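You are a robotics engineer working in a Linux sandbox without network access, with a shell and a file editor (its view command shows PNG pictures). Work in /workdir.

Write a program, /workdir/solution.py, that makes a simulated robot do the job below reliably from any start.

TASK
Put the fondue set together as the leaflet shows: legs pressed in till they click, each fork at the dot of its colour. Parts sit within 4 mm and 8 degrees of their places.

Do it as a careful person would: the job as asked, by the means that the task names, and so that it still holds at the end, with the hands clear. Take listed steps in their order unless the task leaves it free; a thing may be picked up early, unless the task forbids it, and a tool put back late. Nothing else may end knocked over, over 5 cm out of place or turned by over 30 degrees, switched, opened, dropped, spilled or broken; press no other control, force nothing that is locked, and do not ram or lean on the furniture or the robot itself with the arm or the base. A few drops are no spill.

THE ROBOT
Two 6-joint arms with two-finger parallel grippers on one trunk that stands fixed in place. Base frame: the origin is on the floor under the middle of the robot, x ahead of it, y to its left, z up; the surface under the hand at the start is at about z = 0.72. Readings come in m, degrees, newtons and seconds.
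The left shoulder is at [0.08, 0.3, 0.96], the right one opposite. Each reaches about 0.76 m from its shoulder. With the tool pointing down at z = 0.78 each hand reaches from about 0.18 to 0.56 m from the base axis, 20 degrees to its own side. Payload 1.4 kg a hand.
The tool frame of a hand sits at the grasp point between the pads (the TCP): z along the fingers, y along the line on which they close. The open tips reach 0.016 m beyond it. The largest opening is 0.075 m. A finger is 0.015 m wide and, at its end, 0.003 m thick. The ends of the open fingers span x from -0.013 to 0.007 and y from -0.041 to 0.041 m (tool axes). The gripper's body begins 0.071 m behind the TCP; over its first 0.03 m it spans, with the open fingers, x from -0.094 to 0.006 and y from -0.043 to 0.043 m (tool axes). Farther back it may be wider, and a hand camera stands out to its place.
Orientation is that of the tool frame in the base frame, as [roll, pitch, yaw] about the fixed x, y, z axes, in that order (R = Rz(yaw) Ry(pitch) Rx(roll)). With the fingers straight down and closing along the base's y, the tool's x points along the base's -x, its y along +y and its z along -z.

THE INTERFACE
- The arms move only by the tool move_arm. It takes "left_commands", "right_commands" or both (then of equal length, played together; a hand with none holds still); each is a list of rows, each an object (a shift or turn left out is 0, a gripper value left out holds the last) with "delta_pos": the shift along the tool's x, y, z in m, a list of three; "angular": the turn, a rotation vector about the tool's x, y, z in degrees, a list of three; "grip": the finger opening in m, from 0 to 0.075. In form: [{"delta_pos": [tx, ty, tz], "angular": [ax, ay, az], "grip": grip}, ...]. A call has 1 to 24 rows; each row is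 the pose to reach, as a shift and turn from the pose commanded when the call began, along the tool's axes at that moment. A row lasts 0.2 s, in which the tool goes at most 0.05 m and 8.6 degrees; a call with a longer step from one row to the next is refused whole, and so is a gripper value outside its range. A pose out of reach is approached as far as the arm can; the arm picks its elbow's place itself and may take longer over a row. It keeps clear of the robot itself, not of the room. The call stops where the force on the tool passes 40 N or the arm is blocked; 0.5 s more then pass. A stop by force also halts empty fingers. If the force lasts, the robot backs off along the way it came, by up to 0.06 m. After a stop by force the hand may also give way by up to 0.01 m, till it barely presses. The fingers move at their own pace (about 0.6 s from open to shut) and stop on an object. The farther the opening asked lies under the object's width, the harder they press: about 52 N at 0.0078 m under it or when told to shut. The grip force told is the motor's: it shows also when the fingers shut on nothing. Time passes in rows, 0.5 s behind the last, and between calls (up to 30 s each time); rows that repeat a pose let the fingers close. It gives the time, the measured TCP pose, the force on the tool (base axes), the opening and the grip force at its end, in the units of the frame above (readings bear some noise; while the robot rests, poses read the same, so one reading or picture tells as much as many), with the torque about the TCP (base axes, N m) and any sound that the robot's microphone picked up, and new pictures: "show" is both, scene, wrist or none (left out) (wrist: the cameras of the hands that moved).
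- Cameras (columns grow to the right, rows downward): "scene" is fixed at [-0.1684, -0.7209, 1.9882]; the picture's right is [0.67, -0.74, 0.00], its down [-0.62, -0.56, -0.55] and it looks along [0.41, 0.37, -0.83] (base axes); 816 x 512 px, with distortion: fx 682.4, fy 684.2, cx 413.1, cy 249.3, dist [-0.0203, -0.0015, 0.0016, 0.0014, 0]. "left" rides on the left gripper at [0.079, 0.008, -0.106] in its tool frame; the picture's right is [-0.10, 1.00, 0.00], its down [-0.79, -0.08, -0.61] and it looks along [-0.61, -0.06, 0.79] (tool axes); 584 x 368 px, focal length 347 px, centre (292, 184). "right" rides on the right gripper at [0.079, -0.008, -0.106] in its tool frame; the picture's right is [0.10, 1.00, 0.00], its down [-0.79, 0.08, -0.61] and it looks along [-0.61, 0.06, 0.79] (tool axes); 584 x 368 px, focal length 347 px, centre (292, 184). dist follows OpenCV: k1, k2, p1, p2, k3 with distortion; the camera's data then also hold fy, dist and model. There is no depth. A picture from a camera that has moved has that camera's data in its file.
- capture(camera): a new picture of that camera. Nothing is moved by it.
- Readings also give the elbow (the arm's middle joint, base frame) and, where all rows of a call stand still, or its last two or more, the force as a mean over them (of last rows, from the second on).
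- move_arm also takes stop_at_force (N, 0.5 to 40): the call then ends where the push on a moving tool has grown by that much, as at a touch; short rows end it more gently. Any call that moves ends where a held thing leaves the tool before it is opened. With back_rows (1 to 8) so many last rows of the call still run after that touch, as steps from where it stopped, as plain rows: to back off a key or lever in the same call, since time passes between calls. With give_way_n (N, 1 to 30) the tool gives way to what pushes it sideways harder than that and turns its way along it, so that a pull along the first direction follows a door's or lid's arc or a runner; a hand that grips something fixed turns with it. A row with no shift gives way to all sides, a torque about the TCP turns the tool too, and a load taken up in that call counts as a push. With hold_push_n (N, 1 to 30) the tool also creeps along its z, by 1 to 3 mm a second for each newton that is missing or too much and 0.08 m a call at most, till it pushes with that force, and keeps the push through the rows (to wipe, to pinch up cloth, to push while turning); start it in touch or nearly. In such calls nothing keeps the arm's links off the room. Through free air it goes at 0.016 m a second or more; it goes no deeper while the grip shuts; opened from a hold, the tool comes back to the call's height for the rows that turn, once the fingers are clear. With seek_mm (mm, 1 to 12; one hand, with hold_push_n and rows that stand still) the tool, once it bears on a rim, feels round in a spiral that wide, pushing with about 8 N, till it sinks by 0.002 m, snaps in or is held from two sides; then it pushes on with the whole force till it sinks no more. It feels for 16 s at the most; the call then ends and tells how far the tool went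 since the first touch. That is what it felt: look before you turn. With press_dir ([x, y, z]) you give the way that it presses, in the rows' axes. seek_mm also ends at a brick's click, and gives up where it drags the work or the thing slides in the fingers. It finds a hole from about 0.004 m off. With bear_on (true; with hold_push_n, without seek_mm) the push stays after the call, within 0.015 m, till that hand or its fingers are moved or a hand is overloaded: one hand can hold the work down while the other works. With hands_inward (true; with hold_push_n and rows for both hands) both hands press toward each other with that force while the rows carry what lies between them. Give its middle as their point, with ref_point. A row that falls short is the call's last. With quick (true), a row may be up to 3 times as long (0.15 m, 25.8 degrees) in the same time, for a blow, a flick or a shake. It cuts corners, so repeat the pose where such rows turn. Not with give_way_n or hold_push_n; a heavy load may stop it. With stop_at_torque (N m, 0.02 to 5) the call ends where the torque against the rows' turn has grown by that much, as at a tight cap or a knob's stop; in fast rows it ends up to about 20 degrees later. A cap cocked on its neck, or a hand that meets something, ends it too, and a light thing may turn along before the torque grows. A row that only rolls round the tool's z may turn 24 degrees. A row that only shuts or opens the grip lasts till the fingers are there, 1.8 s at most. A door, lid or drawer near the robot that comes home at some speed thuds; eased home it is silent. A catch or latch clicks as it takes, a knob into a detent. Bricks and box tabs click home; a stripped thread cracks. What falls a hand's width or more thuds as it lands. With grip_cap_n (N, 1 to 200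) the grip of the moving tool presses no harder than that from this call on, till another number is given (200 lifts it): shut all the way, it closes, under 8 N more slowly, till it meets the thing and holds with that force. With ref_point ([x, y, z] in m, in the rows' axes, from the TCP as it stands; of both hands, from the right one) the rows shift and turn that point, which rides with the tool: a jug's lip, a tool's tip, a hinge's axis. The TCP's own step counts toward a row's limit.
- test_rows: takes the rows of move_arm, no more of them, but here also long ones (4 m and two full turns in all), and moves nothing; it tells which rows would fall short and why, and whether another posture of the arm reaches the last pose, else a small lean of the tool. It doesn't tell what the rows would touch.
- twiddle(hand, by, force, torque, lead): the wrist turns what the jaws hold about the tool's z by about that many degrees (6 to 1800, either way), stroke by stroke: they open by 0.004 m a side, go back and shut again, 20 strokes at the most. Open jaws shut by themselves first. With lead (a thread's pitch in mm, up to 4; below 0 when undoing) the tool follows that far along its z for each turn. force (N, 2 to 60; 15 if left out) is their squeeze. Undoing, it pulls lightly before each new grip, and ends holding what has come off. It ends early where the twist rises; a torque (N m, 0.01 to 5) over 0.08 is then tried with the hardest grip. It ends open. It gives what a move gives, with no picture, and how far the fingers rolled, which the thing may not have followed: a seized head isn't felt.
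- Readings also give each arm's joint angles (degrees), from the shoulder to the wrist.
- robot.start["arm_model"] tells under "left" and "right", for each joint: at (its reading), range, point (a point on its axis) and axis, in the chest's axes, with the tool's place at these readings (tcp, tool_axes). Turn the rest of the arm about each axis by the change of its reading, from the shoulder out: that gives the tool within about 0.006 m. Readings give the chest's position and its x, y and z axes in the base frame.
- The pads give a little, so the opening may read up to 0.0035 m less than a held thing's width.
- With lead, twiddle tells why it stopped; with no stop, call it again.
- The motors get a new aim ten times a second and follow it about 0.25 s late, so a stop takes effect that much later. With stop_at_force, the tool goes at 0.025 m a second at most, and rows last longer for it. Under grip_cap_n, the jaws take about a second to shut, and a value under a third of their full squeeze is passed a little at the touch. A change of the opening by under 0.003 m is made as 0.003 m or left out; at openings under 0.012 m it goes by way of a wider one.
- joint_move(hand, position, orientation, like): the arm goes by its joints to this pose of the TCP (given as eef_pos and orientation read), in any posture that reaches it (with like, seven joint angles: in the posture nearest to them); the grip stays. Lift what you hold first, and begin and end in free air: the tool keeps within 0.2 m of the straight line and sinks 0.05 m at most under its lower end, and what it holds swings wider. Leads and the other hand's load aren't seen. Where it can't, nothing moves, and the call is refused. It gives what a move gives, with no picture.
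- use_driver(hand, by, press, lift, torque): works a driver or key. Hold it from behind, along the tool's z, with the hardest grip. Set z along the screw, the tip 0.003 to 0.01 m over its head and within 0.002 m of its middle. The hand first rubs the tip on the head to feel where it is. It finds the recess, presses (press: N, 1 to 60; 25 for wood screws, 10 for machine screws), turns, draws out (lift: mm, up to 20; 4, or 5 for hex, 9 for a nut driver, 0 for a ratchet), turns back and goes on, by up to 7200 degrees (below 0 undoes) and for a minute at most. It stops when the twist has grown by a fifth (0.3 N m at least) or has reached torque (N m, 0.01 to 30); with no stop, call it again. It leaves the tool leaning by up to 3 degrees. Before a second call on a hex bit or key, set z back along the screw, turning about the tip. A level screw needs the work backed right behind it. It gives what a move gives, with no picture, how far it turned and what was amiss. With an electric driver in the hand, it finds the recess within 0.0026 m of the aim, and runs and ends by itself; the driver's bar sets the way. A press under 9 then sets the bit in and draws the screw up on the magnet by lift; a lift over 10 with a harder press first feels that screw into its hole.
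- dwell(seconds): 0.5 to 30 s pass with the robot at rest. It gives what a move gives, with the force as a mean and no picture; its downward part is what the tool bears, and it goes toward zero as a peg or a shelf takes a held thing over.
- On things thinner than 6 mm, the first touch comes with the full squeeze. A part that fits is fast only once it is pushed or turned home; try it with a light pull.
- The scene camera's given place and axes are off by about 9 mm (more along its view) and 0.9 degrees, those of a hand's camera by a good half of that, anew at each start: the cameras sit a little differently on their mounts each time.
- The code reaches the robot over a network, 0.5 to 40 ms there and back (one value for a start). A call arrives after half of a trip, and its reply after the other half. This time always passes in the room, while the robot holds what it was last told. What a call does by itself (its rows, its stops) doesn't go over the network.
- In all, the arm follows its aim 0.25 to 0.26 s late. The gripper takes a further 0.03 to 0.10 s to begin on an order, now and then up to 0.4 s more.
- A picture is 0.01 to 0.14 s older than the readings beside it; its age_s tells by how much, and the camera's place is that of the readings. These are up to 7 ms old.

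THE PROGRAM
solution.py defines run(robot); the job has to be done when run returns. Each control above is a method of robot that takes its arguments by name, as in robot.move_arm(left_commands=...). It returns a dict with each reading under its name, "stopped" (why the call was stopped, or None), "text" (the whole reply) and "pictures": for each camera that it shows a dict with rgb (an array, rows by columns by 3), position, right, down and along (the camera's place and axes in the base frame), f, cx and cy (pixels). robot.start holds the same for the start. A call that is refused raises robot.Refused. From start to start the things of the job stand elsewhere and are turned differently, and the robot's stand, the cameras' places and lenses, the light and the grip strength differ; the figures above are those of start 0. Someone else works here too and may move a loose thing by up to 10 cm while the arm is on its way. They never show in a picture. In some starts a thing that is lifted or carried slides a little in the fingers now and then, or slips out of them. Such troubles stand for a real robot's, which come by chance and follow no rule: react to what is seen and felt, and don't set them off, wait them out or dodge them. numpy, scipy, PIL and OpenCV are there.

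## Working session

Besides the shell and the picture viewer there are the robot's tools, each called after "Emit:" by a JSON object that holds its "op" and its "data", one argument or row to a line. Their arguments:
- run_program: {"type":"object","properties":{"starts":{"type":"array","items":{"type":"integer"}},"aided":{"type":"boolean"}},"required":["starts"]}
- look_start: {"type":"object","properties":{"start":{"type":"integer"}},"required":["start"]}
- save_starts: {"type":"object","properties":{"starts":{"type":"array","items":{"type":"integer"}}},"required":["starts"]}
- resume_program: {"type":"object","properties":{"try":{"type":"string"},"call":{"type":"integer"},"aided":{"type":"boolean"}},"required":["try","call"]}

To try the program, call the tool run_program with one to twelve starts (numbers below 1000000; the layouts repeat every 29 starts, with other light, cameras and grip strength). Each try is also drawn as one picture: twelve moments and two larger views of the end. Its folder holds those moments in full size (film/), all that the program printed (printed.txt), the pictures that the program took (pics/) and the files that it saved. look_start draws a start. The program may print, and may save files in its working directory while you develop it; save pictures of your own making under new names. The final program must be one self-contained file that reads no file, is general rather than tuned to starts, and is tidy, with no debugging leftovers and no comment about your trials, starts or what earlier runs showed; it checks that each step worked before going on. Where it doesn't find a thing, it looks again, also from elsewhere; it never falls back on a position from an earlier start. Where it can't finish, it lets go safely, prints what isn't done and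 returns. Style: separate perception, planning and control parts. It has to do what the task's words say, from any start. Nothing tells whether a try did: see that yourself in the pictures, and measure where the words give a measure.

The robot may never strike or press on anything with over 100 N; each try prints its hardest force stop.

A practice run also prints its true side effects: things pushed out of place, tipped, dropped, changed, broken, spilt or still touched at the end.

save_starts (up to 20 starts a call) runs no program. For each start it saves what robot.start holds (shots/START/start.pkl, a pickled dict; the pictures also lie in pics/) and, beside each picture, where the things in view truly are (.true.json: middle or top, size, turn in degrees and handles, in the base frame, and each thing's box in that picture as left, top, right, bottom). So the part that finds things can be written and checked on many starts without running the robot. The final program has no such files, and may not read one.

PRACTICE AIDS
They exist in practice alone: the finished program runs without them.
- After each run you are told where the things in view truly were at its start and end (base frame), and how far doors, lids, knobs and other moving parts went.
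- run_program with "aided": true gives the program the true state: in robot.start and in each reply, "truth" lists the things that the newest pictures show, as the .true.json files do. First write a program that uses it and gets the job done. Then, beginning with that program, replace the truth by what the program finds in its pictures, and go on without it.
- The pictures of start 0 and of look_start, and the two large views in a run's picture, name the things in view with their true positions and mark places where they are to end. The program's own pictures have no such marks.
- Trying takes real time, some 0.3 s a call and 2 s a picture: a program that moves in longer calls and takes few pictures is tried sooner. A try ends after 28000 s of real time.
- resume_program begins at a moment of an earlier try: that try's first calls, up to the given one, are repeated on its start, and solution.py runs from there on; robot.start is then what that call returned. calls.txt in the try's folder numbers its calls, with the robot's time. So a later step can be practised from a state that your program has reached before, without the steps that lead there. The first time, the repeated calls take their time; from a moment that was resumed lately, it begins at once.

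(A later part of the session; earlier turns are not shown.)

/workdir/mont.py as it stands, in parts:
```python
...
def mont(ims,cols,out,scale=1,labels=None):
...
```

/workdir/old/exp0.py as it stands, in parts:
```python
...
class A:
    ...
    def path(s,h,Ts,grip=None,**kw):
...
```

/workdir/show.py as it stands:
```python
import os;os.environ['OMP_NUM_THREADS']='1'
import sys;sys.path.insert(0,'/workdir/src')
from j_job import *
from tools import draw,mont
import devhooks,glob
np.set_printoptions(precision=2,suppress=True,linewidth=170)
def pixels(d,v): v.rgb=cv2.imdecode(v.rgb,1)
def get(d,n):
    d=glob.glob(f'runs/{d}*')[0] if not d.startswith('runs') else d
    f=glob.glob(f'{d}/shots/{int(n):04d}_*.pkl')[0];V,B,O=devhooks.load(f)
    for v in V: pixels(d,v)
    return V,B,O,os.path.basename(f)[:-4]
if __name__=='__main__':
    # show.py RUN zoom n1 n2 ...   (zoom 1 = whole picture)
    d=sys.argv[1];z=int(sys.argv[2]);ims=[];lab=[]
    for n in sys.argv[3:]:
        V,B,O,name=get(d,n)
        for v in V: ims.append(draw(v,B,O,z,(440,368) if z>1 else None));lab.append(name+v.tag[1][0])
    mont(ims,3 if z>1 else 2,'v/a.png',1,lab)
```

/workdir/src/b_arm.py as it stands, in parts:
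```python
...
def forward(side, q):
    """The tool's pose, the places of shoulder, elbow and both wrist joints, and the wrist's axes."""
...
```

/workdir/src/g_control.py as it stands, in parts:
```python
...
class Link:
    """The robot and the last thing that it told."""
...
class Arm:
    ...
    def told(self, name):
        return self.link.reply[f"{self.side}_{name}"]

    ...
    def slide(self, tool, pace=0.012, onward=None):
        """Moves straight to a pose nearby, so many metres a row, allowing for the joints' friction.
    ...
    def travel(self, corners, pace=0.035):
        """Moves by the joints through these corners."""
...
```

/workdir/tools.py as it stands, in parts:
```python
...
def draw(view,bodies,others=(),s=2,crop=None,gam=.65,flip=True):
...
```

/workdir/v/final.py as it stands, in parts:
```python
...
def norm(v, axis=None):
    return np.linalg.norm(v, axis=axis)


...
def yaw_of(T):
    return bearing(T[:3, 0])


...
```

View /workdir/v/a.png

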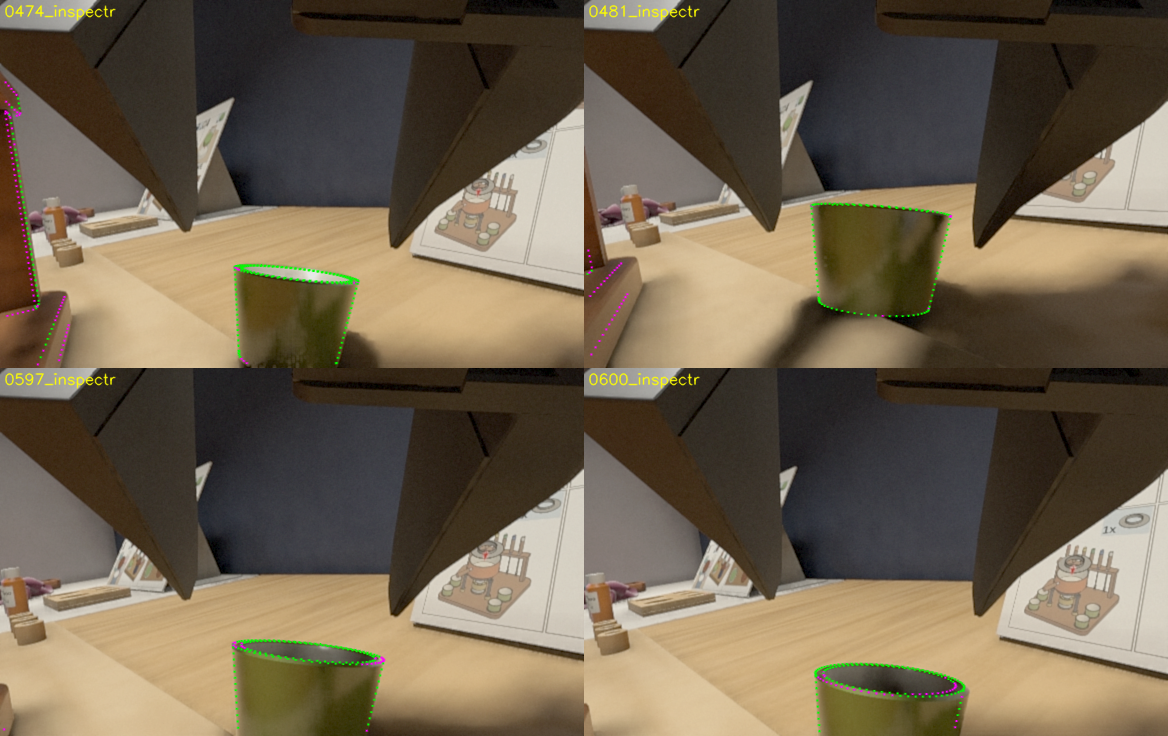

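```bash
cd /workdir && ./lg 026_start88 '====|hover|settled|pecked|clicked|down|Trouble|DOUBT|MET|ELBOW|BASE|FOUND|PLACED|at grip|gap' 150 | awk -F'[][]' '$2>=230 && $2<=560' | sed 's/stopped in row \([0-9]*\) (\(.*\) hand): the force on the tool passed its limit at/STOP/' | head -110
```

```text
[231] at grip [0.3,-0.6,-0.2] [-2.3,1.0,0.5]
[232] gap 10.80 11.40 51.10 [-1.5,0.8,2.2]
[238] measure 2 0.88 slid [-1.4,0.1,1.4] [-0.3,0.4,0.2]
[238] hover [-0.0,0.7,28.3] tilt 0.88 yaw 0.36
[243] measure 2 0.67 slid [0.3,0.0,-0.4] [-0.0,-0.3,-0.1]
[243] hover [-1.5,-1.4,16.8] tilt 0.24 yaw 0.03
[247] settled [0.4,-0.4,18.4] tilt 0.09 [-0.5,0.4,0.4]
[248] pecked [0.4,0.1,-0.1] tilt 0.35 [-1.7,2.2,10.5]
[250] clicked 26 [3.8,-3.5,-4.3] tilt 1.63 [-10.2,11.5,26.6] []
[251] clicked 30 [2.8,-2.3,-10.8] tilt 1.53 [-12.1,13.2,30.3] []
[255] measure 2 0.74 slid [4.3,0.0,-4.0] [-0.1,5.0,-0.1]
[255] hover [-0.3,0.4,9.6] tilt 3.17 yaw 0.19
[259] settled [0.0,0.0,17.2] tilt 0.19 [-2.7,2.7,-0.4]
[260] pecked [0.2,-0.3,-0.2] tilt 0.25 [-2.0,1.8,5.3]
[262] clicked 26 [3.8,-4.1,-4.9] tilt 1.69 [-12.5,13.7,26.5] []
[263] clicked 30 [4.6,-5.7,-1.9] tilt 2.39 [-6.7,7.7,11.1] []
[266] measure 2 0.77 slid [4.2,-0.0,-5.2] [-0.1,6.1,-0.2]
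[266] hover [-0.4,0.5,12.8] tilt 4.18 yaw -0.05
[270] settled [1.1,-0.1,18.6] tilt 0.10 [-1.5,1.7,-0.3]
[271] pecked [-0.2,-0.4,14.2] tilt 0.18 [-3.8,3.9,5.9]
[274] pecked [-0.1,-0.8,14.6] tilt 0.30 [-1.5,0.2,2.6]
[278] pecked [3.6,-2.0,14.7] tilt 1.31 [-1.5,3.3,5.6]
[282] pecked [-0.3,1.0,15.0] tilt 0.14 [-1.3,0.9,5.5]
[285] measure 2 0.66 slid [0.1,0.0,-0.2] [-0.1,0.1,-0.1]
[285] hover [-0.4,3.4,16.8] tilt 0.55 yaw 0.46
[291] measure 2 0.71 slid [-0.3,-0.0,0.2] [-0.1,0.0,-0.1]
[291] hover [2.3,1.3,18.3] tilt 0.25 yaw 0.34
[295] settled [0.4,0.5,16.8] tilt 0.14 [0.4,-0.3,-0.8]
[296] pecked [1.2,0.6,0.9] tilt 0.31 [-4.4,4.4,8.8]
[298] clicked 26 [5.9,-4.3,0.9] tilt 2.19 [-4.4,5.1,5.6] []
[299] clicked 30 [6.6,-5.6,0.7] tilt 3.20 [-5.4,6.2,5.2] []
[302] measure 2 0.66 slid [4.6,0.0,-6.9] [-0.0,7.1,-0.1]
[302] hover [-0.5,0.5,15.6] tilt 4.21 yaw -0.13
[306] settled [0.9,0.7,16.9] tilt 0.09 [0.5,-0.2,0.1]
[307] pecked [0.9,0.4,13.5] tilt 0.39 [-2.5,3.6,5.6]
[310] pecked [-0.6,-0.8,-1.5] tilt 0.50 [-4.1,4.7,7.8]
[312] clicked 26 [4.0,-6.3,-1.4] tilt 2.56 [-4.9,5.4,7.0] []
[313] clicked 30 [5.3,-7.4,-1.4] tilt 3.87 [-5.3,6.5,5.3] []
[316] measure 2 0.74 slid [4.7,0.2,-8.9] [-0.2,7.7,0.2]
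[316] hover [-1.1,1.0,19.2] tilt 4.91 yaw -0.26
[320] settled [-1.4,0.8,17.3] tilt 0.16 [0.1,-1.7,0.0]
[321] pecked [-0.4,0.3,0.7] tilt 0.47 [-1.2,1.1,2.4]
[323] clicked 26 [7.9,-9.8,-0.3] tilt 4.95 [-4.7,4.4,4.7] []
[324] clicked 30 [7.7,-10.0,-0.5] tilt 4.85 [-6.6,7.8,6.4] []
[326] Trouble the leg does not go into its place
[327] set down leg [425.9,44.8,734.9] 76.00
[331] measure 1 0.58 slid [6.2,-0.4,-5.6] [0.5,-0.5,-1.0]
[337] ==== leg left 0.33 from [533.2,261.3,729.0] lean 40.00 grip [-5.3,0.0,60.5] open 31.40
[346] at grip [0.6,0.0,0.7] [0.9,-0.3,0.4]
[347] gap 11.20 11.40 51.40 [-0.6,0.0,0.7]
[354] measure 2 0.80 slid [-1.4,0.0,1.1] [-0.1,0.2,0.2]
[354] hover [-5.2,4.1,27.3] tilt 0.72 yaw 0.11
[361] measure 2 0.68 slid [0.5,0.1,-0.7] [-0.1,0.2,-0.0]
[361] hover [1.3,0.2,16.9] tilt 0.33 yaw 0.19
[365] settled [0.1,0.3,17.6] tilt 0.14 [2.0,-2.4,0.4]
[366] pecked [0.6,0.3,0.6] tilt 0.43 [-0.9,1.5,9.7]
[368] clicked 26 [1.5,-0.2,-5.6] tilt 1.02 [-10.3,12.4,25.3] ['heard: snap']
[374] PLACED leg 0.75 [0.0,-0.1,0.7] tilt 0.27 yaw -50.00
[375] ==== leg left 0.04 from [533.3,211.4,729.0] lean 20.00 grip [-4.4,0.0,61.5] open 31.40
[387] at grip [-1.3,-0.2,-0.8] [-1.9,0.6,-1.4]
[388] gap 10.80 11.40 50.50 [-1.5,0.1,1.3]
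[394] measure 2 0.70 slid [-1.5,0.3,0.6] [-0.2,-0.5,0.1]
[394] hover [-2.9,1.8,29.4] tilt 0.25 yaw 0.02
[401] measure 2 0.57 slid [0.3,0.1,1.3] [-0.2,1.8,0.1]
[401] hover [-0.2,0.0,14.4] tilt 1.80 yaw 0.03
[405] settled [-0.3,-0.4,18.4] tilt 0.10 [-0.7,1.6,-0.4]
[406] pecked [-0.5,-0.1,2.7] tilt 0.30 [0.0,-0.7,0.6]
[408] clicked 26 [1.3,-0.8,-5.2] tilt 1.00 [-3.9,5.4,26.3] ['heard: snap']
[414] PLACED leg 0.75 [0.4,0.3,-0.0] tilt 0.54 yaw -50.00
[415] ==== leg left 1.43 from [422.6,43.0,735.1] lean 18.83 grip [-13.0,0.0,75.6] open 31.40
[421] ==== leg left 1.32 from [419.7,40.3,732.3] lean 16.53 grip [-13.0,0.0,75.6] open 31.40
[428] at grip [-0.3,0.6,0.5] [-2.6,0.9,1.4]
[429] gap 10.10 11.40 51.20 [-3.0,1.0,-0.2]
[436] measure 2 0.37 slid [0.5,-0.4,-2.7] [0.4,1.3,-0.8]
[436] hover [-0.8,2.5,31.5] tilt 2.36 yaw 0.23
[442] measure 2 0.47 slid [-2.4,-0.1,1.2] [0.1,-1.2,-0.0]
[442] hover [-2.2,-0.1,18.4] tilt 1.27 yaw 0.01
[446] settled [0.2,0.4,17.5] tilt 0.16 [-0.2,-1.1,-0.2]
[447] pecked [0.4,1.1,-4.2] tilt 0.30 [-1.6,2.4,0.9]
[449] clicked 26 [4.8,-2.5,-11.6] tilt 2.29 [-4.3,7.9,5.4] []
[450] clicked 30 [5.2,-2.4,-11.4] tilt 2.40 [-4.3,8.3,5.0] []
[454] measure 2 0.48 slid [-1.8,-2.1,-0.2] [0.4,5.3,-0.9]
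[454] hover [1.0,1.0,19.7] tilt 3.63 yaw -0.21
[458] settled [-0.5,0.2,17.4] tilt 0.04 [1.4,-1.2,-0.9]
[459] pecked [1.0,-3.1,2.5] tilt 1.47 [-0.8,0.4,1.9]
[461] clicked 26 [3.7,-6.4,4.3] tilt 2.73 [-2.4,1.6,4.8] []
[462] clicked 30 [3.6,-6.4,4.1] tilt 2.56 [-1.3,-0.3,2.4] []
[465] measure 2 0.49 slid [2.3,0.0,-3.6] [0.1,1.8,-0.3]
[465] hover [0.8,-1.0,14.9] tilt 0.39 yaw 0.09
[469] settled [0.7,-0.3,17.9] tilt 0.18 [0.3,0.1,0.6]
[470] pecked [1.0,-1.1,3.2] tilt 0.76 [-1.9,2.5,6.3]
[472] clicked 26 [1.9,-2.5,4.3] tilt 1.38 [-2.7,2.6,6.7] []
[473] clicked 30 [2.1,-2.3,4.3] tilt 1.53 [-2.1,2.1,5.5] []
[476] measure 2 0.54 slid [-2.2,0.4,-0.4] [-0.1,0.4,0.5]
[476] hover [1.6,-0.9,18.5] tilt 1.53 yaw 0.12
[477] settled [0.0,0.2,16.9] tilt 0.06 [-1.4,1.6,-0.8]
[478] pecked [1.0,-1.5,5.9] tilt 0.61 [-2.1,2.5,7.0]
[482] measure 2 0.50 slid [-0.4,0.0,0.4] [-0.1,-0.6,-0.0]
[482] hover [-0.6,1.3,14.1] tilt 0.46 yaw -0.02
[485] settled [0.1,0.2,17.9] tilt 0.14 [-0.2,0.2,-0.1]
[486] pecked [1.9,-2.7,6.2] tilt 1.35 [-3.1,3.5,9.2]
[490] measure 2 0.54 slid [1.3,-0.0,-0.4] [0.0,0.1,-0.1]
[490] hover [-0.2,0.9,14.7] tilt 0.21 yaw 0.12
[494] settled [-0.7,0.1,17.1] tilt 0.17 [-0.2,-0.1,-0.7]
[495] pecked [0.8,-1.7,4.1] tilt 0.84 [-1.1,2.2,7.0]
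[497] clicked 26 [2.2,-2.5,4.3] tilt 1.27 [-1.9,3.4,6.6] []
[498] clicked 30 [2.4,-2.6,4.5] tilt 1.51 [-2.4,3.8,5.6] []
[500] Trouble the leg does not go into its place
[501] set down leg [426.0,44.8,734.7] 90.00
[506] measure 1 0.63 slid [2.2,0.6,-3.1] [0.0,4.0,0.6]
```

```bash
cd /workdir && ./lg 026_start111 '.' 170 | awk -F'[][]' '$2>=1180' | grep -v finding | head -90
```

```text
[12.3,-5.8,-20.0],
[15.1,7.2,-8.7]] dots [[-5.7,-0.7,5.9],
[12.6,2.0,-4.5],
[8.2,-6.4,-5.3]]
[1182] FOUND pot 0.50 [448.4,-63.9,836.9] 0.21
[1182] ==== pot right 0.15 from [448.4,-63.9,836.9] lean 20.20 grip [-59.6,26.4,69.5] open 24.50
[1186] inspect pot 0.81 moved [1.0,0.5,0.1] tilt 0.04
[1189] inspect pot 0.80 moved [-0.4,0.2,0.3] tilt 0.18
[1190] at grip [-0.4,0.4,-0.6] [-2.8,-1.1,-0.4]
[1191] gap 4.70 4.50 54.40 [-4.3,-1.0,-1.3]
[1193] measure 1 0.75 slid [-1.5,-0.2,-0.5] [-0.7,0.2,0.2]
[1197] measure 2 0.54 slid [0.1,0.1,-0.2] [-0.0,0.0,0.3]
[1197] hover [-0.3,-2.5,21.5] tilt 1.03 yaw -0.28
[1203] measure 2 0.58 slid [-0.0,0.1,-0.0] [0.1,0.0,0.4]
[1203] hover [0.3,-0.4,9.8] tilt 0.11 yaw -0.46
[1207] settled [1.1,0.2,8.9] tilt 0.21 [-0.1,0.5,-4.5]
[1208] pecked [0.2,0.0,-0.7] tilt 0.21 [0.2,0.0,-0.3]
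[1210] measure 2 0.62 slid [0.1,0.2,-0.3] [0.3,0.1,1.3]
[1210] down [-0.4,0.4,0.8] tilt 0.17
[1215] PLACED pot 0.64 [-0.5,0.6,0.6] tilt 0.04 yaw -0.15
[1216] CHECKPOINT placed cpu 720 t 1865
[1216] ==== guard right 0.08 from [572.2,-383.0,730.5] lean 21.16 grip [38.3,4.4,28.5] open 22.40
[1221] inspect guard 0.46 moved [2.4,1.0,1.0] tilt 1.03
[1224] inspect guard 0.47 moved [-0.6,-0.7,0.1] tilt 0.89
[1226] at grip [0.2,0.2,-0.3] [1.6,0.5,-0.5]
[1227] gap 3.00 2.40 54.40 [-0.1,-0.1,-0.1]
[1229] measure 1 0.39 slid [-3.8,0.3,-1.5] [0.8,1.0,-0.3]
[1234] measure 2 0.50 slid [-0.2,-0.3,-0.2] [0.2,-0.5,-0.0]
[1234] hover [-5.3,-3.4,14.6] tilt 0.33 yaw -0.25
[1238] measure 2 0.54 slid [-0.0,0.1,-0.0] [0.1,0.2,0.0]
[1238] hover [-0.6,-0.2,6.4] tilt 0.25 yaw 0.05
[1239] settled [0.2,-0.5,7.0] tilt 0.16 [0.1,-0.1,-0.4]
[1240] pecked [0.3,-0.8,-0.1] tilt 0.10 [-1.5,-1.5,1.3]
[1242] measure 2 0.54 slid [0.1,0.0,0.1] [-0.2,-0.0,0.2]
[1242] down [0.1,0.3,0.8] tilt 0.35
[1247] PLACED guard 0.49 [-0.8,1.4,0.9] tilt 0.57 yaw 120.00
[1248] CHECKPOINT placed cpu 730 t 1909
[1257] check fork 0.79 [0.3,0.6,0.9] 0.07
[1257] check fork 0.88 [0.3,0.5,1.1] 0.20
[1257] check fork 0.80 [0.4,-0.0,0.5] 0.43
[1257] check fork 0.83 [0.2,0.6,0.8] 0.66
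[1257] check fork 0.85 [0.5,0.2,0.7] 0.16
[1257] check leg None [-0.1,0.1,0.7] 0.19
[1257] check leg 0.63 [-0.8,0.8,0.3] 1.18
[1257] check leg 0.54 [0.3,0.7,-0.5] 1.19
[1257] check guard 0.60 [-0.8,1.3,-0.1] 0.32
[1257] check ring 0.54 [0.6,-1.0,0.3] 0.93
[1257] check cover 0.63 [-1.7,-1.3,-0.6] 1.19
[1257] check tin None [0.3,0.2,0.9] 0.70
[1257] check cup 0.83 [0.9,-0.7,-0.0] 1.02
[1257] check cup 0.64 [1.0,0.4,-0.4] 0.72
[1257] check cup 0.79 [0.3,-2.2,0.3] 0.89
[1257] check cup 0.71 [-0.1,0.3,0.1] 1.79
[1257] check burner 0.47 [0.9,0.9,-0.0] 0.44
[1257] check snuffer 0.64 [-7.2,-3.0,-5.1] 1.90
[1257] check fork 0.83 [-0.4,-0.5,1.0] 0.28
[1257] check pot 0.23 [-0.1,0.7,0.1] 0.56
[1315] Trouble the snuffer is nowhere to be seen
[1316] CHECKPOINT trouble cpu 817 t 2107
[1354] FOUND snuffer 0.60 [492.2,-175.5,750.6] 23.87
[1372] FOUND pot 0.65 [420.4,-756.3,728.4] 13.22
[1372] Trouble there is no way to take the snuffer
[1373] CHECKPOINT trouble cpu 1037 t 2309
[1373] Trouble there is no way to take the snuffer
[1374] CHECKPOINT trouble cpu 1091 t 2340
[1374] Trouble there is no way to take the snuffer
[1375] CHECKPOINT trouble cpu 1156 t 2371
[1375] Trouble there is no way to take the snuffer
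```

```bash
cd /workdir && ./lg 026_start111 '.' 170 | awk -F'[][]' '$2>=1085 && $2<=1182 && $2+0==$2' | head -70; ./lg 026_start111 'pot' 150 | head; ls runs/026_start111/shots | awk -F_ '$1>=1085' | tr '\n' ' '
```

```text
[1086] settled [-0.3,0.0,13.4] tilt 0.12 [4.0,1.5,-1.1]
[1087] pecked [0.1,-0.0,3.0] tilt 0.08 [0.4,-0.4,-0.8]
[1088] pressed [0.0,0.2,0.8] tilt 0.08 [1.1,-0.1,3.2]
[1090] measure 2 0.73 slid [-0.0,0.0,0.0] [-0.1,-0.1,-0.0]
[1090] down [0.1,0.3,1.6] tilt 0.25
[1095] PLACED ring 0.73 [0.3,0.8,1.8] tilt 0.33 yaw -119.62
[1096] CHECKPOINT placed cpu 290 t 1585
[1096] ==== pot left 1.04 from [345.7,297.8,729.1] lean 9.90 grip [41.4,-51.8,69.2] open 24.50
[1100] inspect pot 0.67 moved [0.3,2.8,-1.4] tilt 0.69
[1100] ==== pot left 1.04 from [346.0,300.6,727.7] lean 10.15 grip [41.4,-51.8,69.2] open 24.50
[1103] inspect pot 0.70 moved [0.8,0.3,0.4] tilt 0.79
[1106] inspect pot 0.68 moved [-0.3,-1.4,-0.7] tilt 0.64
[1107] at grip [-0.0,0.8,-0.1] [-0.2,0.4,0.7]
[1108] gap 6.50 4.50 54.00 [1.2,0.7,5.9]
[1110] measure 1 0.62 slid [1.9,-3.1,1.9] [1.3,0.9,-2.3]
[1115] measure 2 0.48 slid [2.8,-3.1,1.6] [1.3,1.2,-2.6]
[1115] hover [-6.0,12.6,13.0] tilt 1.99 yaw 2.91
[1118] measure 2 0.56 slid [-0.0,0.1,0.1] [-0.0,-0.0,-0.0]
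[1118] hover [-0.4,3.1,11.3] tilt 0.53 yaw 0.24
[1125] measure 2 0.52 slid [0.2,0.0,0.0] [-0.0,0.1,0.1]
[1125] hover [1.7,-1.2,11.6] tilt 0.48 yaw -0.14
[1129] settled [1.1,-1.2,11.1] tilt 0.37 [0.6,-0.2,-4.3]
[1130] pecked [1.0,-2.0,4.4] tilt 0.47 [1.3,-1.2,0.5]
[1134] pecked [-1.4,1.4,-3.1] tilt 0.40 [-1.7,3.2,-0.5]
[1136] measure 2 0.54 slid [1.5,1.0,-0.9] [-0.8,0.5,-0.4]
[1136] down [0.1,2.2,-1.0] tilt 1.13
[1141] PLACED pot 0.51 [-1.0,2.4,-2.5] tilt 0.37 yaw 0.93
[1141] Trouble the pot did not stay in its place
[1142] CHECKPOINT trouble cpu 304 t 1653
[1151]   finding 0.00 [453.5,-57.1,835.5] 0.29
[1151]   finding 0.00 [345.4,286.7,722.7] 3.12
[1151]   finding 0.00 [455.9,-58.2,833.9] 0.08
[1151]   finding 0.00 None None
[1151]   finding 0.00 None None
[1161]   finding 0.00 [448.6,-64.5,836.1] 0.44
[1161]   finding 0.00 [345.8,285.3,723.4] 2.48
[1161]   finding 0.00 [448.7,-64.7,836.4] 0.57
[1161]   finding 0.00 None None
[1161]   finding 0.00 None None
[1182]   finding 0.50 [448.4,-63.9,836.9] 0.21
[1182]   finding 0.00 [342.6,285.0,722.9] 2.11
[1182]   finding 0.00 [449.2,-64.5,836.4] 0.44
[1182]   finding 0.00 None None
[1182]   finding 0.00 None None
[1182] FOUND pot 0.50 [448.4,-63.9,836.9] 0.21
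[1182] ==== pot right 0.15 from [448.4,-63.9,836.9] lean 20.20 grip [-59.6,26.4,69.5] open 24.50
[1096] ==== pot left 1.04 from [345.7,297.8,729.1] lean 9.90 grip [41.4,-51.8,69.2] open 24.50
[1100] inspect pot 0.67 moved [0.3,2.8,-1.4] tilt 0.69
[1100] ==== pot left 1.04 from [346.0,300.6,727.7] lean 10.15 grip [41.4,-51.8,69.2] open 24.50
[1103] inspect pot 0.70 moved [0.8,0.3,0.4] tilt 0.79
[1106] inspect pot 0.68 moved [-0.3,-1.4,-0.7] tilt 0.64
[1141] PLACED pot 0.51 [-1.0,2.4,-2.5] tilt 0.37 yaw 0.93
[1141] Trouble the pot did not stay in its place
[1182] FOUND pot 0.50 [448.4,-63.9,836.9] 0.21
[1182] ==== pot right 0.15 from [448.4,-63.9,836.9] lean 20.20 grip [-59.6,26.4,69.5] open 24.50
[1186] inspect pot 0.81 moved [1.0,0.5,0.1] tilt 0.04
1090_measure.pkl 1095_placed.pkl 1100_inspect.pkl 1103_inspect.pkl 1106_inspect.pkl 1110_measure.pkl 1115_measure.pkl 1118_measure.pkl 1125_measure.pkl 1136_measure.pkl 1141_placed.pkl 1151_search.pkl 1161_search.pkl 1182_search.pkl 1186_inspect.pkl 1189_inspect.pkl 1193_measure.pkl 1197_measure.pkl 1203_measure.pkl 1210_measure.pkl 1215_placed.pkl 1221_inspect.pkl 1224_inspect.pkl 1229_measure.pkl 1234_measure.pkl 1238_measure.pkl 1242_measure.pkl 1247_placed.pkl 1257_check.pkl 1263_search.pkl 1274_search.pkl 1294_search.pkl 1315_search.pkl 1323_search.pkl 1334_search.pkl 1354_search.pkl 1360_search.pkl 1372_search.pkl 
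```

```bash
cd /workdir && python3 - <<'E'
from show import *
ims=[];lab=[]
for n,ks in ((1100,None),(1115,None),(1141,None),(1257,None)):
    V,B,O,name=get('026_start111',n)
    B=[b for b in B if b.name=='pot']
    print(name,[(b.place,yaw_of(b.pose)) for b in B])
    for v in V: ims.append(draw(v,B,O,1,None));lab.append(name+v.tag[1][0])
mont(ims[:8],2,'v/a.png',1,lab)
E
./lg 026_start111 'survey|missing' 200
```

```text
1100_inspect [(array([0.35, 0.3 , 0.73]), np.float64(11.046727862483289))]
1115_measure [(array([ 0.44, -0.05,  0.85]), np.float64(166.19962907430042))]
1141_placed [(array([ 0.44, -0.06,  0.84]), np.float64(164.2205138543954))]
1257_check [(array([ 0.44, -0.06,  0.84]), np.float64(164.04677591493333))]
[48] CHECKPOINT survey cpu 47 t 106
```

View /workdir/v/a.png

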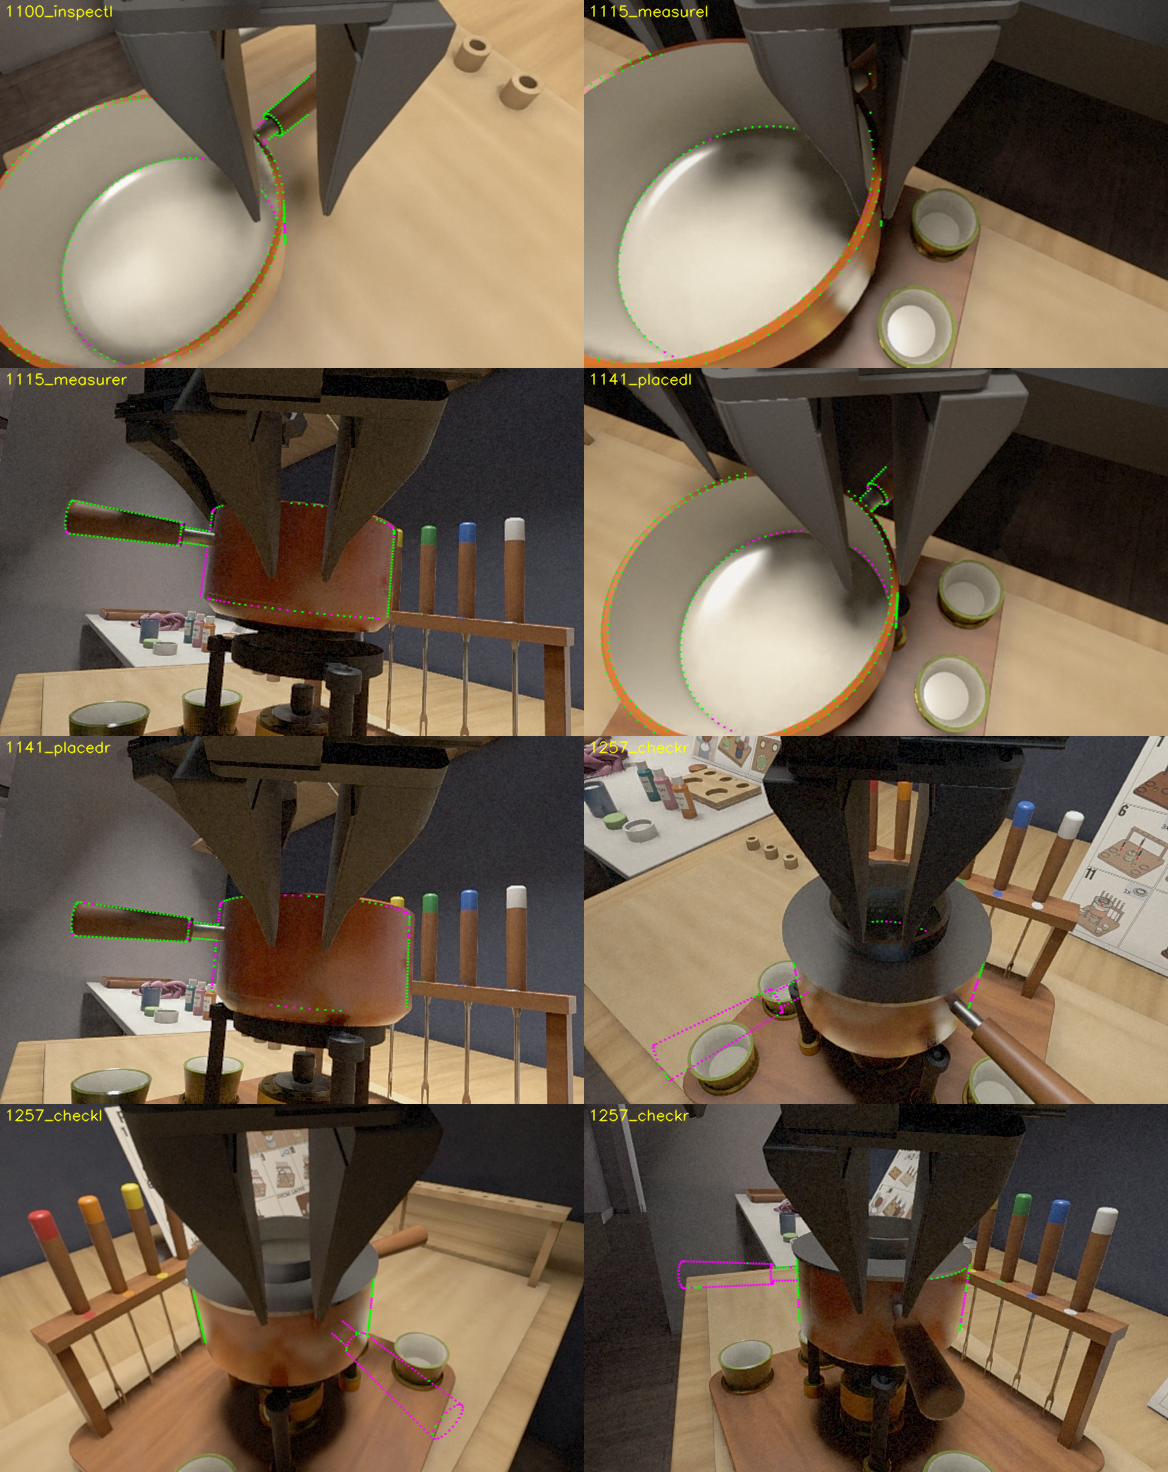

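```bash
cd /workdir && ./lg 026_start88 '====|CHECK' 150 | awk -F'[][]' '$2<=260'; ./rw 026_start88 247 252 left; ./rw 026_start88 296 300 left; for r in 026_start110 026_start111 026_start115 023_start58 023_start75; do echo $r; ./lg $r '==== leg|clicked' 120; done
```

```text
[72] CHECKPOINT survey cpu 59 t 158
[72] ==== burner right 0.47 from [592.8,-231.7,724.7] lean 23.79 grip [-5.3,0.0,26.3] open 71.80
[77] ==== burner right 0.53 from [592.2,-228.6,726.6] lean 24.79 grip [-5.3,0.0,26.3] open 71.80
[110] CHECKPOINT placed cpu 67 t 211
[110] ==== tin right 2.01 from [191.8,-345.6,725.1] lean 26.19 grip [0.2,0.0,41.7] open 62.70
[143] CHECKPOINT placed cpu 73 t 257
[143] ==== cover right 0.59 from [590.7,-394.4,725.0] lean 10.56 grip [-4.4,0.0,22.5] open 75.00
[181] CHECKPOINT placed cpu 81 t 315
[181] ==== snuffer right 1.54 from [376.9,-639.6,720.2] lean 31.02 grip [-0.3,0.0,27.0] open 34.60
[188] ==== snuffer right 1.18 from [373.8,-640.8,719.3] lean 21.76 grip [-2.0,0.0,27.4] open 34.60
[221] CHECKPOINT placed cpu 97 t 386
[221] ==== leg left 0.31 from [533.4,161.4,729.0] lean 40.00 grip [-5.3,0.0,60.5] open 31.40
247 {}[(l,3)]None [0.4435,-0.1486,0.8179] [-0.5,0.4,0.4] 0.0108
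248 {hold_push_n:4}[(l,8)]None [0.4431,-0.1481,0.7993] [-1.7,2.2,10.5] 0.0108
249 {hold_push_n:4}[(l,6)]None [0.4435,-0.1484,0.8004] [-1.7,2.0,3.1] 0.0108
250 {hold_push_n:26}[(l,10)]None [0.4458,-0.1509,0.7946] [-10.2,11.5,26.6] 0.0108
251 {hold_push_n:30}[(l,10)]None [0.4447,-0.1499,0.7882] [-12.1,13.2,30.3] 0.0108
252 {}[(l,4)]None [0.4467,-0.1517,0.7969] [-6.8,6.7,12.9] 0.0108
296 {hold_push_n:4}[(l,8)]None [0.4447,-0.1524,0.7952] [-4.4,4.4,8.8] 0.0108
297 {hold_push_n:4}[(l,6)]None [0.4447,-0.1529,0.7961] [-2.0,2.9,4.3] 0.0108
298 {hold_push_n:26}[(l,10)]stoppedinrow6(lefthand):theforceonth [0.4483,-0.1562,0.7946] [-4.4,5.1,5.6] 0.0108
299 {hold_push_n:30}[(l,10)]stoppedinrow5(lefthand):theforceonth [0.4484,-0.157,0.7941] [-5.4,6.2,5.2] 0.0108
300 {}[(l,4)]None [0.4486,-0.1564,0.8109] [1.2,-0.7,-2.4] 0.0108
026_start110
[205] ==== leg left 0.20 from [630.9,310.4,729.0] lean 30.00 grip [-4.9,0.0,61.3] open 31.40
[239] clicked 26 [-1.2,0.0,-7.0] tilt 0.04 [-5.4,7.7,25.3] ['heard: snap']
[246] ==== leg left 0.14 from [631.1,260.4,729.0] lean 30.00 grip [-4.9,0.0,61.3] open 31.40
[280] clicked 26 [0.9,-0.7,-4.5] tilt 0.18 [-7.9,5.5,26.3] ['heard: snap']
[287] ==== leg left 0.14 from [631.4,210.4,729.0] lean 30.00 grip [-4.9,0.0,61.3] open 31.40
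[319] clicked 26 [0.5,-1.8,-3.9] tilt 0.70 [-5.8,7.3,26.2] ['heard: snap']
026_start111
[260] ==== leg left 0.14 from [631.0,260.7,729.0] lean 30.00 grip [-4.9,0.0,61.3] open 31.40
[290] clicked 26 [-1.3,-0.0,-4.7] tilt 0.17 [-10.0,7.9,25.4] ['heard: snap']
[297] ==== leg left 0.14 from [630.4,360.7,729.0] lean 30.00 grip [-4.9,0.0,61.3] open 31.40
[303] ==== leg left 0.14 from [631.0,363.8,729.5] lean 29.88 grip [-4.9,0.0,61.3] open 31.40
[329] clicked 26 [-0.8,0.3,-2.9] tilt 0.31 [-7.6,7.0,24.8] ['heard: snap']
[336] ==== leg left 0.14 from [630.7,310.7,729.0] lean 30.00 grip [-4.9,0.0,61.3] open 31.40
[342] ==== leg left 0.14 from [633.2,314.8,728.6] lean 30.17 grip [-4.9,0.0,61.3] open 31.40
[384] clicked 26 [-1.2,0.1,-5.3] tilt 0.19 [-6.4,6.6,25.7] ['heard: snap']
026_start115
[254] ==== leg left 0.15 from [632.8,312.0,729.0] lean 30.00 grip [-4.9,0.0,61.3] open 31.40
[285] clicked 26 [-1.2,-0.6,-4.4] tilt 0.64 [-6.4,5.8,26.3] ['heard: snap']
[292] ==== leg left 0.14 from [633.0,262.0,729.0] lean 30.00 grip [-4.9,0.0,61.3] open 31.40
[324] clicked 26 [-0.6,0.1,-2.1] tilt 0.18 [-7.3,6.1,26.0] ['heard: snap']
[331] ==== leg left 0.15 from [632.7,362.0,729.0] lean 30.00 grip [-4.9,0.0,61.3] open 31.40
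[362] clicked 26 [-1.2,0.4,-3.2] tilt 0.13 [-6.1,7.3,25.5] ['heard: snap']
023_start58
[300] ==== leg left 0.14 from [531.3,212.4,729.0] lean 30.00 grip [-4.9,0.0,61.3] open 31.40
[329] clicked 26 [0.1,0.8,-3.5] tilt 0.20 [-8.4,7.5,25.1] ['heard: snap']
[336] ==== leg left 0.01 from [530.6,312.4,729.0] lean 10.00 grip [-4.0,0.0,61.3] open 31.40
[366] clicked 26 [-1.2,1.5,-2.9] tilt 0.29 [-1.0,0.6,25.8] ['heard: snap']
[373] ==== leg left 0.07 from [530.9,262.4,729.0] lean 20.00 grip [-4.4,0.0,61.5] open 31.40
[427] clicked 26 [-0.7,1.0,-5.0] tilt 0.36 [-4.7,7.9,25.8] ['heard: snap']
023_start75
[212] ==== leg left 0.20 from [581.6,210.6,729.0] lean 30.00 grip [-4.9,0.0,61.3] open 31.40
[253] clicked 26 [1.1,-0.4,-5.7] tilt 0.71 [-7.1,5.7,26.8] ['heard: snap']
[260] ==== leg left 0.04 from [581.6,310.6,729.0] lean 20.00 grip [-4.4,0.0,61.5] open 31.40
[288] clicked 26 [-0.5,0.4,-3.8] tilt 0.12 [-4.3,3.9,25.0] ['heard: snap']
[295] ==== leg left 0.14 from [581.6,260.6,729.0] lean 30.00 grip [-4.9,0.0,61.3] open 31.40
[331] clicked 26 [-0.7,0.4,-4.7] tilt 0.12 [-5.4,7.8,25.4] ['heard: snap']
```

```bash
cd /workdir && cat > solution.py <<'E'
import numpy as np, re
from scipy.spatial.transform import Rotation
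def show(tag,r):
    print(tag,r['left_eef_pos'],r['left_orientation'],r['left_force'],r['left_wrist_torque'],r['stopped'] and r['stopped'][:30],re.findall('heard.*',r['text']),round(r['t'],1))
def run(robot):
    r=robot.start;show('start',r)
    R=Rotation.from_euler('xyz',r['left_orientation'],degrees=True).as_matrix()
    d=(np.array([0,0,-1.])@R).tolist()
    for f in (12,20,26,30):
        r=robot.move_arm(left_commands=[{}]*10,hold_push_n=f,press_dir=d,give_way_n=2);show(f,r)
        if 'snap' in r['text']: break
E
```

```text
(no output)
```

Emit:
{"op": "resume_program", "data": {
  "try": "026_start88",
  "call": 249
}}

```text
start 88: the program ran to its end; ended at 442 s after 3 calls; force stops 0; side effects: fondue leg2 is still touched; picture: runs/027_start88/film.png
truly, at the start (base frame, m): fondue base middle [0.385, -0.16, 0.799], turned -90.0 degrees; fondue burner middle [0.592, -0.231, 0.739], turned -11.0 degrees; fuel tin middle [0.187, -0.345, 0.743], turned 132.0 degrees; burner cover middle [0.59, -0.393, 0.738], turned 180.0 degrees; flame snuffer middle [0.371, -0.639, 0.733], turned -152.0 degrees; pot ring middle [0.292, -0.475, 0.736], turned -90.0 degrees; fondue pot middle [0.372, 0.233, 0.767], turned 67.0 degrees; splash guard middle [0.47, -0.48, 0.741], turned -90.0 degrees; sauce cup middle [0.234, 0.063, 0.746], turned 31.0 degrees; sauce cup middle [0.358, 0.085, 0.746], turned 2.0 degrees; sauce cup middle [0.709, 0.285, 0.737], turned 9.0 degrees; sauce cup middle [0.701, 0.131, 0.737], turned 99.0 degrees; red fondue fork middle [0.363, -0.587, 0.835], turned -90.0 degrees; orange fondue fork middle [0.255, -0.587, 0.835], turned -90.0 degrees; yellow fondue fork middle [0.435, -0.587, 0.835], turned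 -90.0 degrees; green fondue fork middle [0.291, -0.587, 0.835], turned -90.0 degrees
truly, at the end (base frame, m): fondue base middle [0.385, -0.16, 0.799], turned -90.0 degrees; fondue burner middle [0.368, -0.16, 0.762], turned -31.0 degrees; burner cover middle [0.369, -0.161, 0.782], turned -143.0 degrees; flame snuffer middle [0.369, -0.162, 0.803], turned 48.0 degrees; pot ring middle [0.293, -0.475, 0.736], turned -90.0 degrees; fondue pot middle [0.372, 0.232, 0.767], turned 67.0 degrees; splash guard middle [0.47, -0.48, 0.741], turned -90.0 degrees; sauce cup middle [0.234, 0.063, 0.746], turned 31.0 degrees; sauce cup middle [0.358, 0.085, 0.746], turned 2.0 degrees; sauce cup middle [0.709, 0.285, 0.737], turned 9.0 degrees; sauce cup middle [0.701, 0.131, 0.737], turned 99.0 degrees; red fondue fork middle [0.363, -0.587, 0.835], turned -90.0 degrees; orange fondue fork middle [0.255, -0.587, 0.835], turned -90.0 degrees; yellow fondue fork middle [0.435, -0.587, 0.835], turned -90.0 degrees; green fondue fork middle [0.291, -0.587, 0.835], turned -90.0 degrees; blue fondue fork middle [0.399, -0.587, 0.835], turned -90.0 degrees
start [0.4436, -0.1484, 0.8005] [179.7, 36.4, 129.8] [-1.6, 1.8, 4.8] [0.05, 0.04, 0.04] None [] 434.0
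12 [0.4436, -0.148, 0.7987] [179.8, 36.4, 129.8] [-5.3, 6.2, 10.9] [0.2, 0.14, 0.01] None [] 436.5
20 [0.4433, -0.1481, 0.7958] [179.8, 38.9, 129.8] [-4.7, 5.1, 19.7] [0.26, 0.24, 0.0] None [] 439.1
26 [0.4421, -0.1486, 0.7919] [179.3, 43.9, 129.3] [-3.7, 4.7, 20.9] [0.26, 0.12, -0.04] None ['heard: snap'] 441.6
```

```bash
cd /workdir && cat > solution.py <<'E'
import numpy as np, re
from scipy.spatial.transform import Rotation
def show(tag,r):
    print(tag,r['left_eef_pos'],r['left_orientation'],r['left_force'],r['left_wrist_torque'],r['stopped'] and r['stopped'][:30],re.findall('heard.*',r['text']),round(r['t'],1))
def run(robot):
    r=robot.start;show('start',r)
    R=Rotation.from_euler('xyz',r['left_orientation'],degrees=True).as_matrix()
    inward=-R[:,2]*(1,1,0);inward/=np.linalg.norm(inward)
    for phi,fs in ((0,(14,3)),(15,(14,3)),(30,(14,3)),(25,(20,24,28))):
        d=((np.array([0,0,-1.])*np.cos(np.radians(phi))+inward*np.sin(np.radians(phi)))@R).tolist()
        for f in fs:
            r=robot.move_arm(left_commands=[{}]*10,hold_push_n=f,press_dir=d);show((phi,f),r)
            if 'snap' in r['text']: return
E
```

```text
(no output)
```

Emit:
{"op": "resume_program", "data": {
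  "try": "026_start88",
  "call": 249
}}

```text
start 88: the program ran to its end; ended at 452 s after 7 calls; force stops 0; side effects: fondue leg2 is still touched; picture: runs/028_start88/film.png
truly, at the start (base frame, m): fondue base middle [0.385, -0.16, 0.799], turned -90.0 degrees; fondue burner middle [0.592, -0.231, 0.739], turned -11.0 degrees; fuel tin middle [0.187, -0.345, 0.743], turned 132.0 degrees; burner cover middle [0.59, -0.393, 0.738], turned 180.0 degrees; flame snuffer middle [0.371, -0.639, 0.733], turned -152.0 degrees; pot ring middle [0.292, -0.475, 0.736], turned -90.0 degrees; fondue pot middle [0.372, 0.233, 0.767], turned 67.0 degrees; splash guard middle [0.47, -0.48, 0.741], turned -90.0 degrees; sauce cup middle [0.234, 0.063, 0.746], turned 31.0 degrees; sauce cup middle [0.358, 0.085, 0.746], turned 2.0 degrees; sauce cup middle [0.709, 0.285, 0.737], turned 9.0 degrees; sauce cup middle [0.701, 0.131, 0.737], turned 99.0 degrees; red fondue fork middle [0.363, -0.587, 0.835], turned -90.0 degrees; orange fondue fork middle [0.255, -0.587, 0.835], turned -90.0 degrees; yellow fondue fork middle [0.435, -0.587, 0.835], turned -90.0 degrees; green fondue fork middle [0.291, -0.587, 0.835], turned -90.0 degrees
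truly, at the end (base frame, m): fondue base middle [0.386, -0.161, 0.799], turned -90.0 degrees; fondue burner middle [0.368, -0.161, 0.762], turned -31.0 degrees; burner cover middle [0.369, -0.162, 0.782], turned -143.0 degrees; flame snuffer middle [0.37, -0.162, 0.803], turned 48.0 degrees; pot ring middle [0.293, -0.475, 0.736], turned -90.0 degrees; fondue pot middle [0.372, 0.232, 0.767], turned 67.0 degrees; splash guard middle [0.47, -0.48, 0.741], turned -90.0 degrees; sauce cup middle [0.234, 0.063, 0.746], turned 31.0 degrees; sauce cup middle [0.358, 0.085, 0.746], turned 2.0 degrees; sauce cup middle [0.709, 0.285, 0.737], turned 9.0 degrees; sauce cup middle [0.701, 0.131, 0.737], turned 99.0 degrees; red fondue fork middle [0.363, -0.587, 0.835], turned -90.0 degrees; orange fondue fork middle [0.255, -0.587, 0.835], turned -90.0 degrees; yellow fondue fork middle [0.435, -0.587, 0.835], turned -90.0 degrees; green fondue fork middle [0.291, -0.587, 0.835], turned -90.0 degrees; blue fondue fork middle [0.399, -0.587, 0.835], turned -90.0 degrees
start [0.4436, -0.1484, 0.8005] [179.7, 36.4, 129.8] [-1.6, 1.8, 4.8] [0.05, 0.04, 0.04] None [] 434.0
(0, 14) [0.4433, -0.148, 0.7981] [179.7, 36.4, 129.8] [-4.1, 4.9, 15.7] [0.29, 0.22, 0.01] None [] 436.5
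(0, 3) [0.4437, -0.1484, 0.8003] [179.7, 36.5, 129.8] [-2.5, 2.0, 4.1] [0.04, 0.03, 0.02] None [] 439.1
(15, 14) [0.443, -0.1476, 0.7981] [179.7, 37.0, 129.8] [-2.9, 3.3, 14.8] [0.26, 0.22, -0.01] None [] 441.6
(15, 3) [0.4439, -0.1485, 0.8002] [179.7, 36.5, 129.8] [-3.0, 4.2, 4.3] [0.05, 0.01, 0.0] None [] 444.1
(30, 14) [0.4419, -0.1469, 0.7964] [179.7, 38.1, 129.8] [-4.7, 5.6, 18.0] [0.2, 0.23, 0.01] None [] 446.6
(30, 3) [0.4435, -0.1482, 0.7993] [179.7, 37.1, 129.8] [-4.2, 4.5, 6.5] [0.05, 0.05, 0.02] None [] 449.2
(25, 20) [0.4438, -0.1494, 0.7925] [179.6, 40.3, 129.5] [-10.7, 12.9, 25.2] [-0.29, -0.44, 0.02] None ['heard: snap'] 451.7
```

```bash
cd /workdir && cat > solution.py <<'E'
import os;os.environ['OMP_NUM_THREADS']='1'
import sys;sys.dont_write_bytecode=True;sys.path.insert(0,'/workdir/src')
from j_job import *
def run(robot):
    link=Link(robot);arm=Arm(link,'right')
    def show(tag,stopped,T=None):
        print(tag,np.round(arm.told('joint angles'))[[1,3,4,5]],'err',None if T is None else np.round((arm.reading-T)[:3,3]/MM,1),arm.told('force'),stopped and stopped[:70])
    arm.truth_for=arm.reading_for=lambda T:T
    for lean,az in ((50,30),(50,8)):
      for bend in (14,10,7,4,0):
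        # wrist target along the line from the shoulder
        def at(b):
            q=np.array([8.8,45+(30-b)/2,STRAIGHT+b,0,90-(az-8.8)*1.5,-19*(az>10)]);q[3]=180-lean-q[1]-q[2];return forward('right',q)[0],q
        T0,q0=at(22)
        arm.travel([arm.joints,q0]);arm.slide(T0);arm.slide(T0)
        T,q=at(bend)
        s=arm.slide(T);show((lean,az,bend),s,T)
        s=arm.slide(T);show('    again',s,T)
E
```

```text
(no output)
```

Emit:
{"op": "resume_program", "data": {
  "try": "026_start115",
  "call": 0
}}

```text
refused: call: 1 to 683 in that try
```

Emit:
{"op": "resume_program", "data": {
  "try": "026_start115",
  "call": 1
}}

```text
start 115: the program crashed; ended at 62 s after 41 calls; force stops 4, the hardest at 40 N; side effects: none; picture: runs/029_start115/film.png
truly, at the start (base frame, m): fondue base middle [0.485, -0.06, 0.799], turned -90.0 degrees; fondue burner middle [0.682, -0.214, 0.74], turned -25.0 degrees; fuel tin middle [0.318, -0.255, 0.747], turned 156.0 degrees; burner cover middle [0.52, -0.26, 0.742], turned -90.0 degrees; flame snuffer middle [0.393, -0.262, 0.742], turned -58.0 degrees; pot ring middle [0.36, -0.399, 0.736], turned 179.0 degrees; fondue pot middle [0.346, 0.329, 0.767], turned 0.0 degrees; splash guard middle [0.57, -0.38, 0.741], turned -90.0 degrees; sauce cup middle [0.5, 0.291, 0.746], turned -32.0 degrees; sauce cup middle [0.48, 0.167, 0.746], turned 133.0 degrees; sauce cup middle [0.679, -0.087, 0.743], turned -15.0 degrees; sauce cup middle [0.66, 0.212, 0.746], turned -5.0 degrees; red fondue fork middle [0.463, -0.487, 0.835], turned -90.0 degrees; orange fondue fork middle [0.355, -0.487, 0.835], turned -90.0 degrees; yellow fondue fork middle [0.535, -0.487, 0.835], turned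 -90.0 degrees; green fondue fork middle [0.391, -0.487, 0.835], turned -90.0 degrees
truly, at the end (base frame, m): fondue base middle [0.485, -0.06, 0.799], turned -90.0 degrees; fondue burner middle [0.682, -0.214, 0.74], turned -25.0 degrees; fuel tin middle [0.318, -0.255, 0.747], turned 156.0 degrees; burner cover middle [0.52, -0.26, 0.742], turned -90.0 degrees; flame snuffer middle [0.393, -0.262, 0.742], turned -58.0 degrees; pot ring middle [0.36, -0.399, 0.736], turned 179.0 degrees; fondue pot middle [0.346, 0.329, 0.767], turned 0.0 degrees; splash guard middle [0.57, -0.38, 0.741], turned -90.0 degrees; sauce cup middle [0.5, 0.291, 0.746], turned -32.0 degrees; sauce cup middle [0.48, 0.167, 0.746], turned 133.0 degrees; sauce cup middle [0.679, -0.087, 0.743], turned -15.0 degrees; sauce cup middle [0.66, 0.212, 0.746], turned -5.0 degrees; red fondue fork middle [0.463, -0.487, 0.835], turned -90.0 degrees; orange fondue fork middle [0.355, -0.487, 0.835], turned -90.0 degrees; yellow fondue fork middle [0.535, -0.487, 0.835], turned -90.0 degrees; green fondue fork middle [0.391, -0.487, 0.835], turned -90.0 degrees
(50, 30, 14) [51. 31. 47. 58.] err [-0.6 -0.5  0.5] [-0.3, -0.2, 0.9] None
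    again [51. 31. 47. 58.] err [-0.9 -0.2 -1.3] [1.8, -0.3, 0.8] None
(50, 30, 10) [54. 26. 50. 58.] err [ 0.3  0.2 -1.9] [-3.0, -0.6, -0.6] None
    again [55. 24. 51. 58.] err [ 0.9 -0.3  3.7] [-3.3, -1.4, -0.2] None
(50, 30, 7) [57. 22. 53. 58.] err [-1.2  0.4 -7.1] [-20.7, -2.8, -11.0] None
    again [56. 24. 53. 58.] err [ -4.8   0.3 -21.4] [3.2, -0.2, 2.2] stopped in row 1 (right hand): the force on the tool passed its limit 
(50, 30, 4) [58. 25. 54. 58.] err [ -9.   -1.6 -42.9] [-3.6, -0.7, -4.3] stopped in row 8 (right hand): the force on the tool passed its limit 
    again [54. 25. 49. 58.] err [ 0.6  0.2 11. ] [-1.2, -0.4, -2.0] None
(50, 30, 0) [56. 23. 52. 58.] err [-1.1 -0.2 -8.7] [-15.1, -2.8, -6.8] None
    again [56. 26. 52. 58.] err [ -5.6  -1.2 -21.9] [2.1, 0.6, 2.1] stopped in row 2 (right hand): the force on the tool passed its limit 
(50, 8, 14) [52. 29. 48. 91.] err [1.5 0.1 0.8] [-4.3, -0.4, -1.7] None
    again [53. 27. 49. 92.] err [ 0.7 -0.4  0.3] [-3.6, -0.8, -0.9] None
(50, 8, 10) [54. 26. 50. 91.] err [-0.5  1.1 -0.3] [-3.7, -1.8, -1.4] None
    again [54. 26. 50. 91.] err [-0.3  1.2  0.6] [-0.2, -0.3, 1.4] None
(50, 8, 7) [55. 24. 50. 91.] err [2.1 0.9 0.6] [-4.2, -0.3, -2.6] None
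    again [56. 24. 52. 91.] err [ -2.9   0.9 -14.4] [-12.5, -1.3, -8.2] None
Traceback (most recent call last):
  File "solution.py", line 15, in run
    arm.travel([arm.joints,q0]);arm.slide(T0);arm.slide(T0)
    ~~~~~~~~~~^^^^^^^^^^^^^^^^^
  File "/workdir/src/g_control.py", line 234, in travel
    raise Trouble(f"the {self.side} arm stopped on its way: {stopped}")
g_control.Trouble: the right arm stopped on its way: stopped in row 3 (right hand): the force on the tool passed its limit at 40 N (the readings are from after the stop); the commanded pose is now the measured one
```

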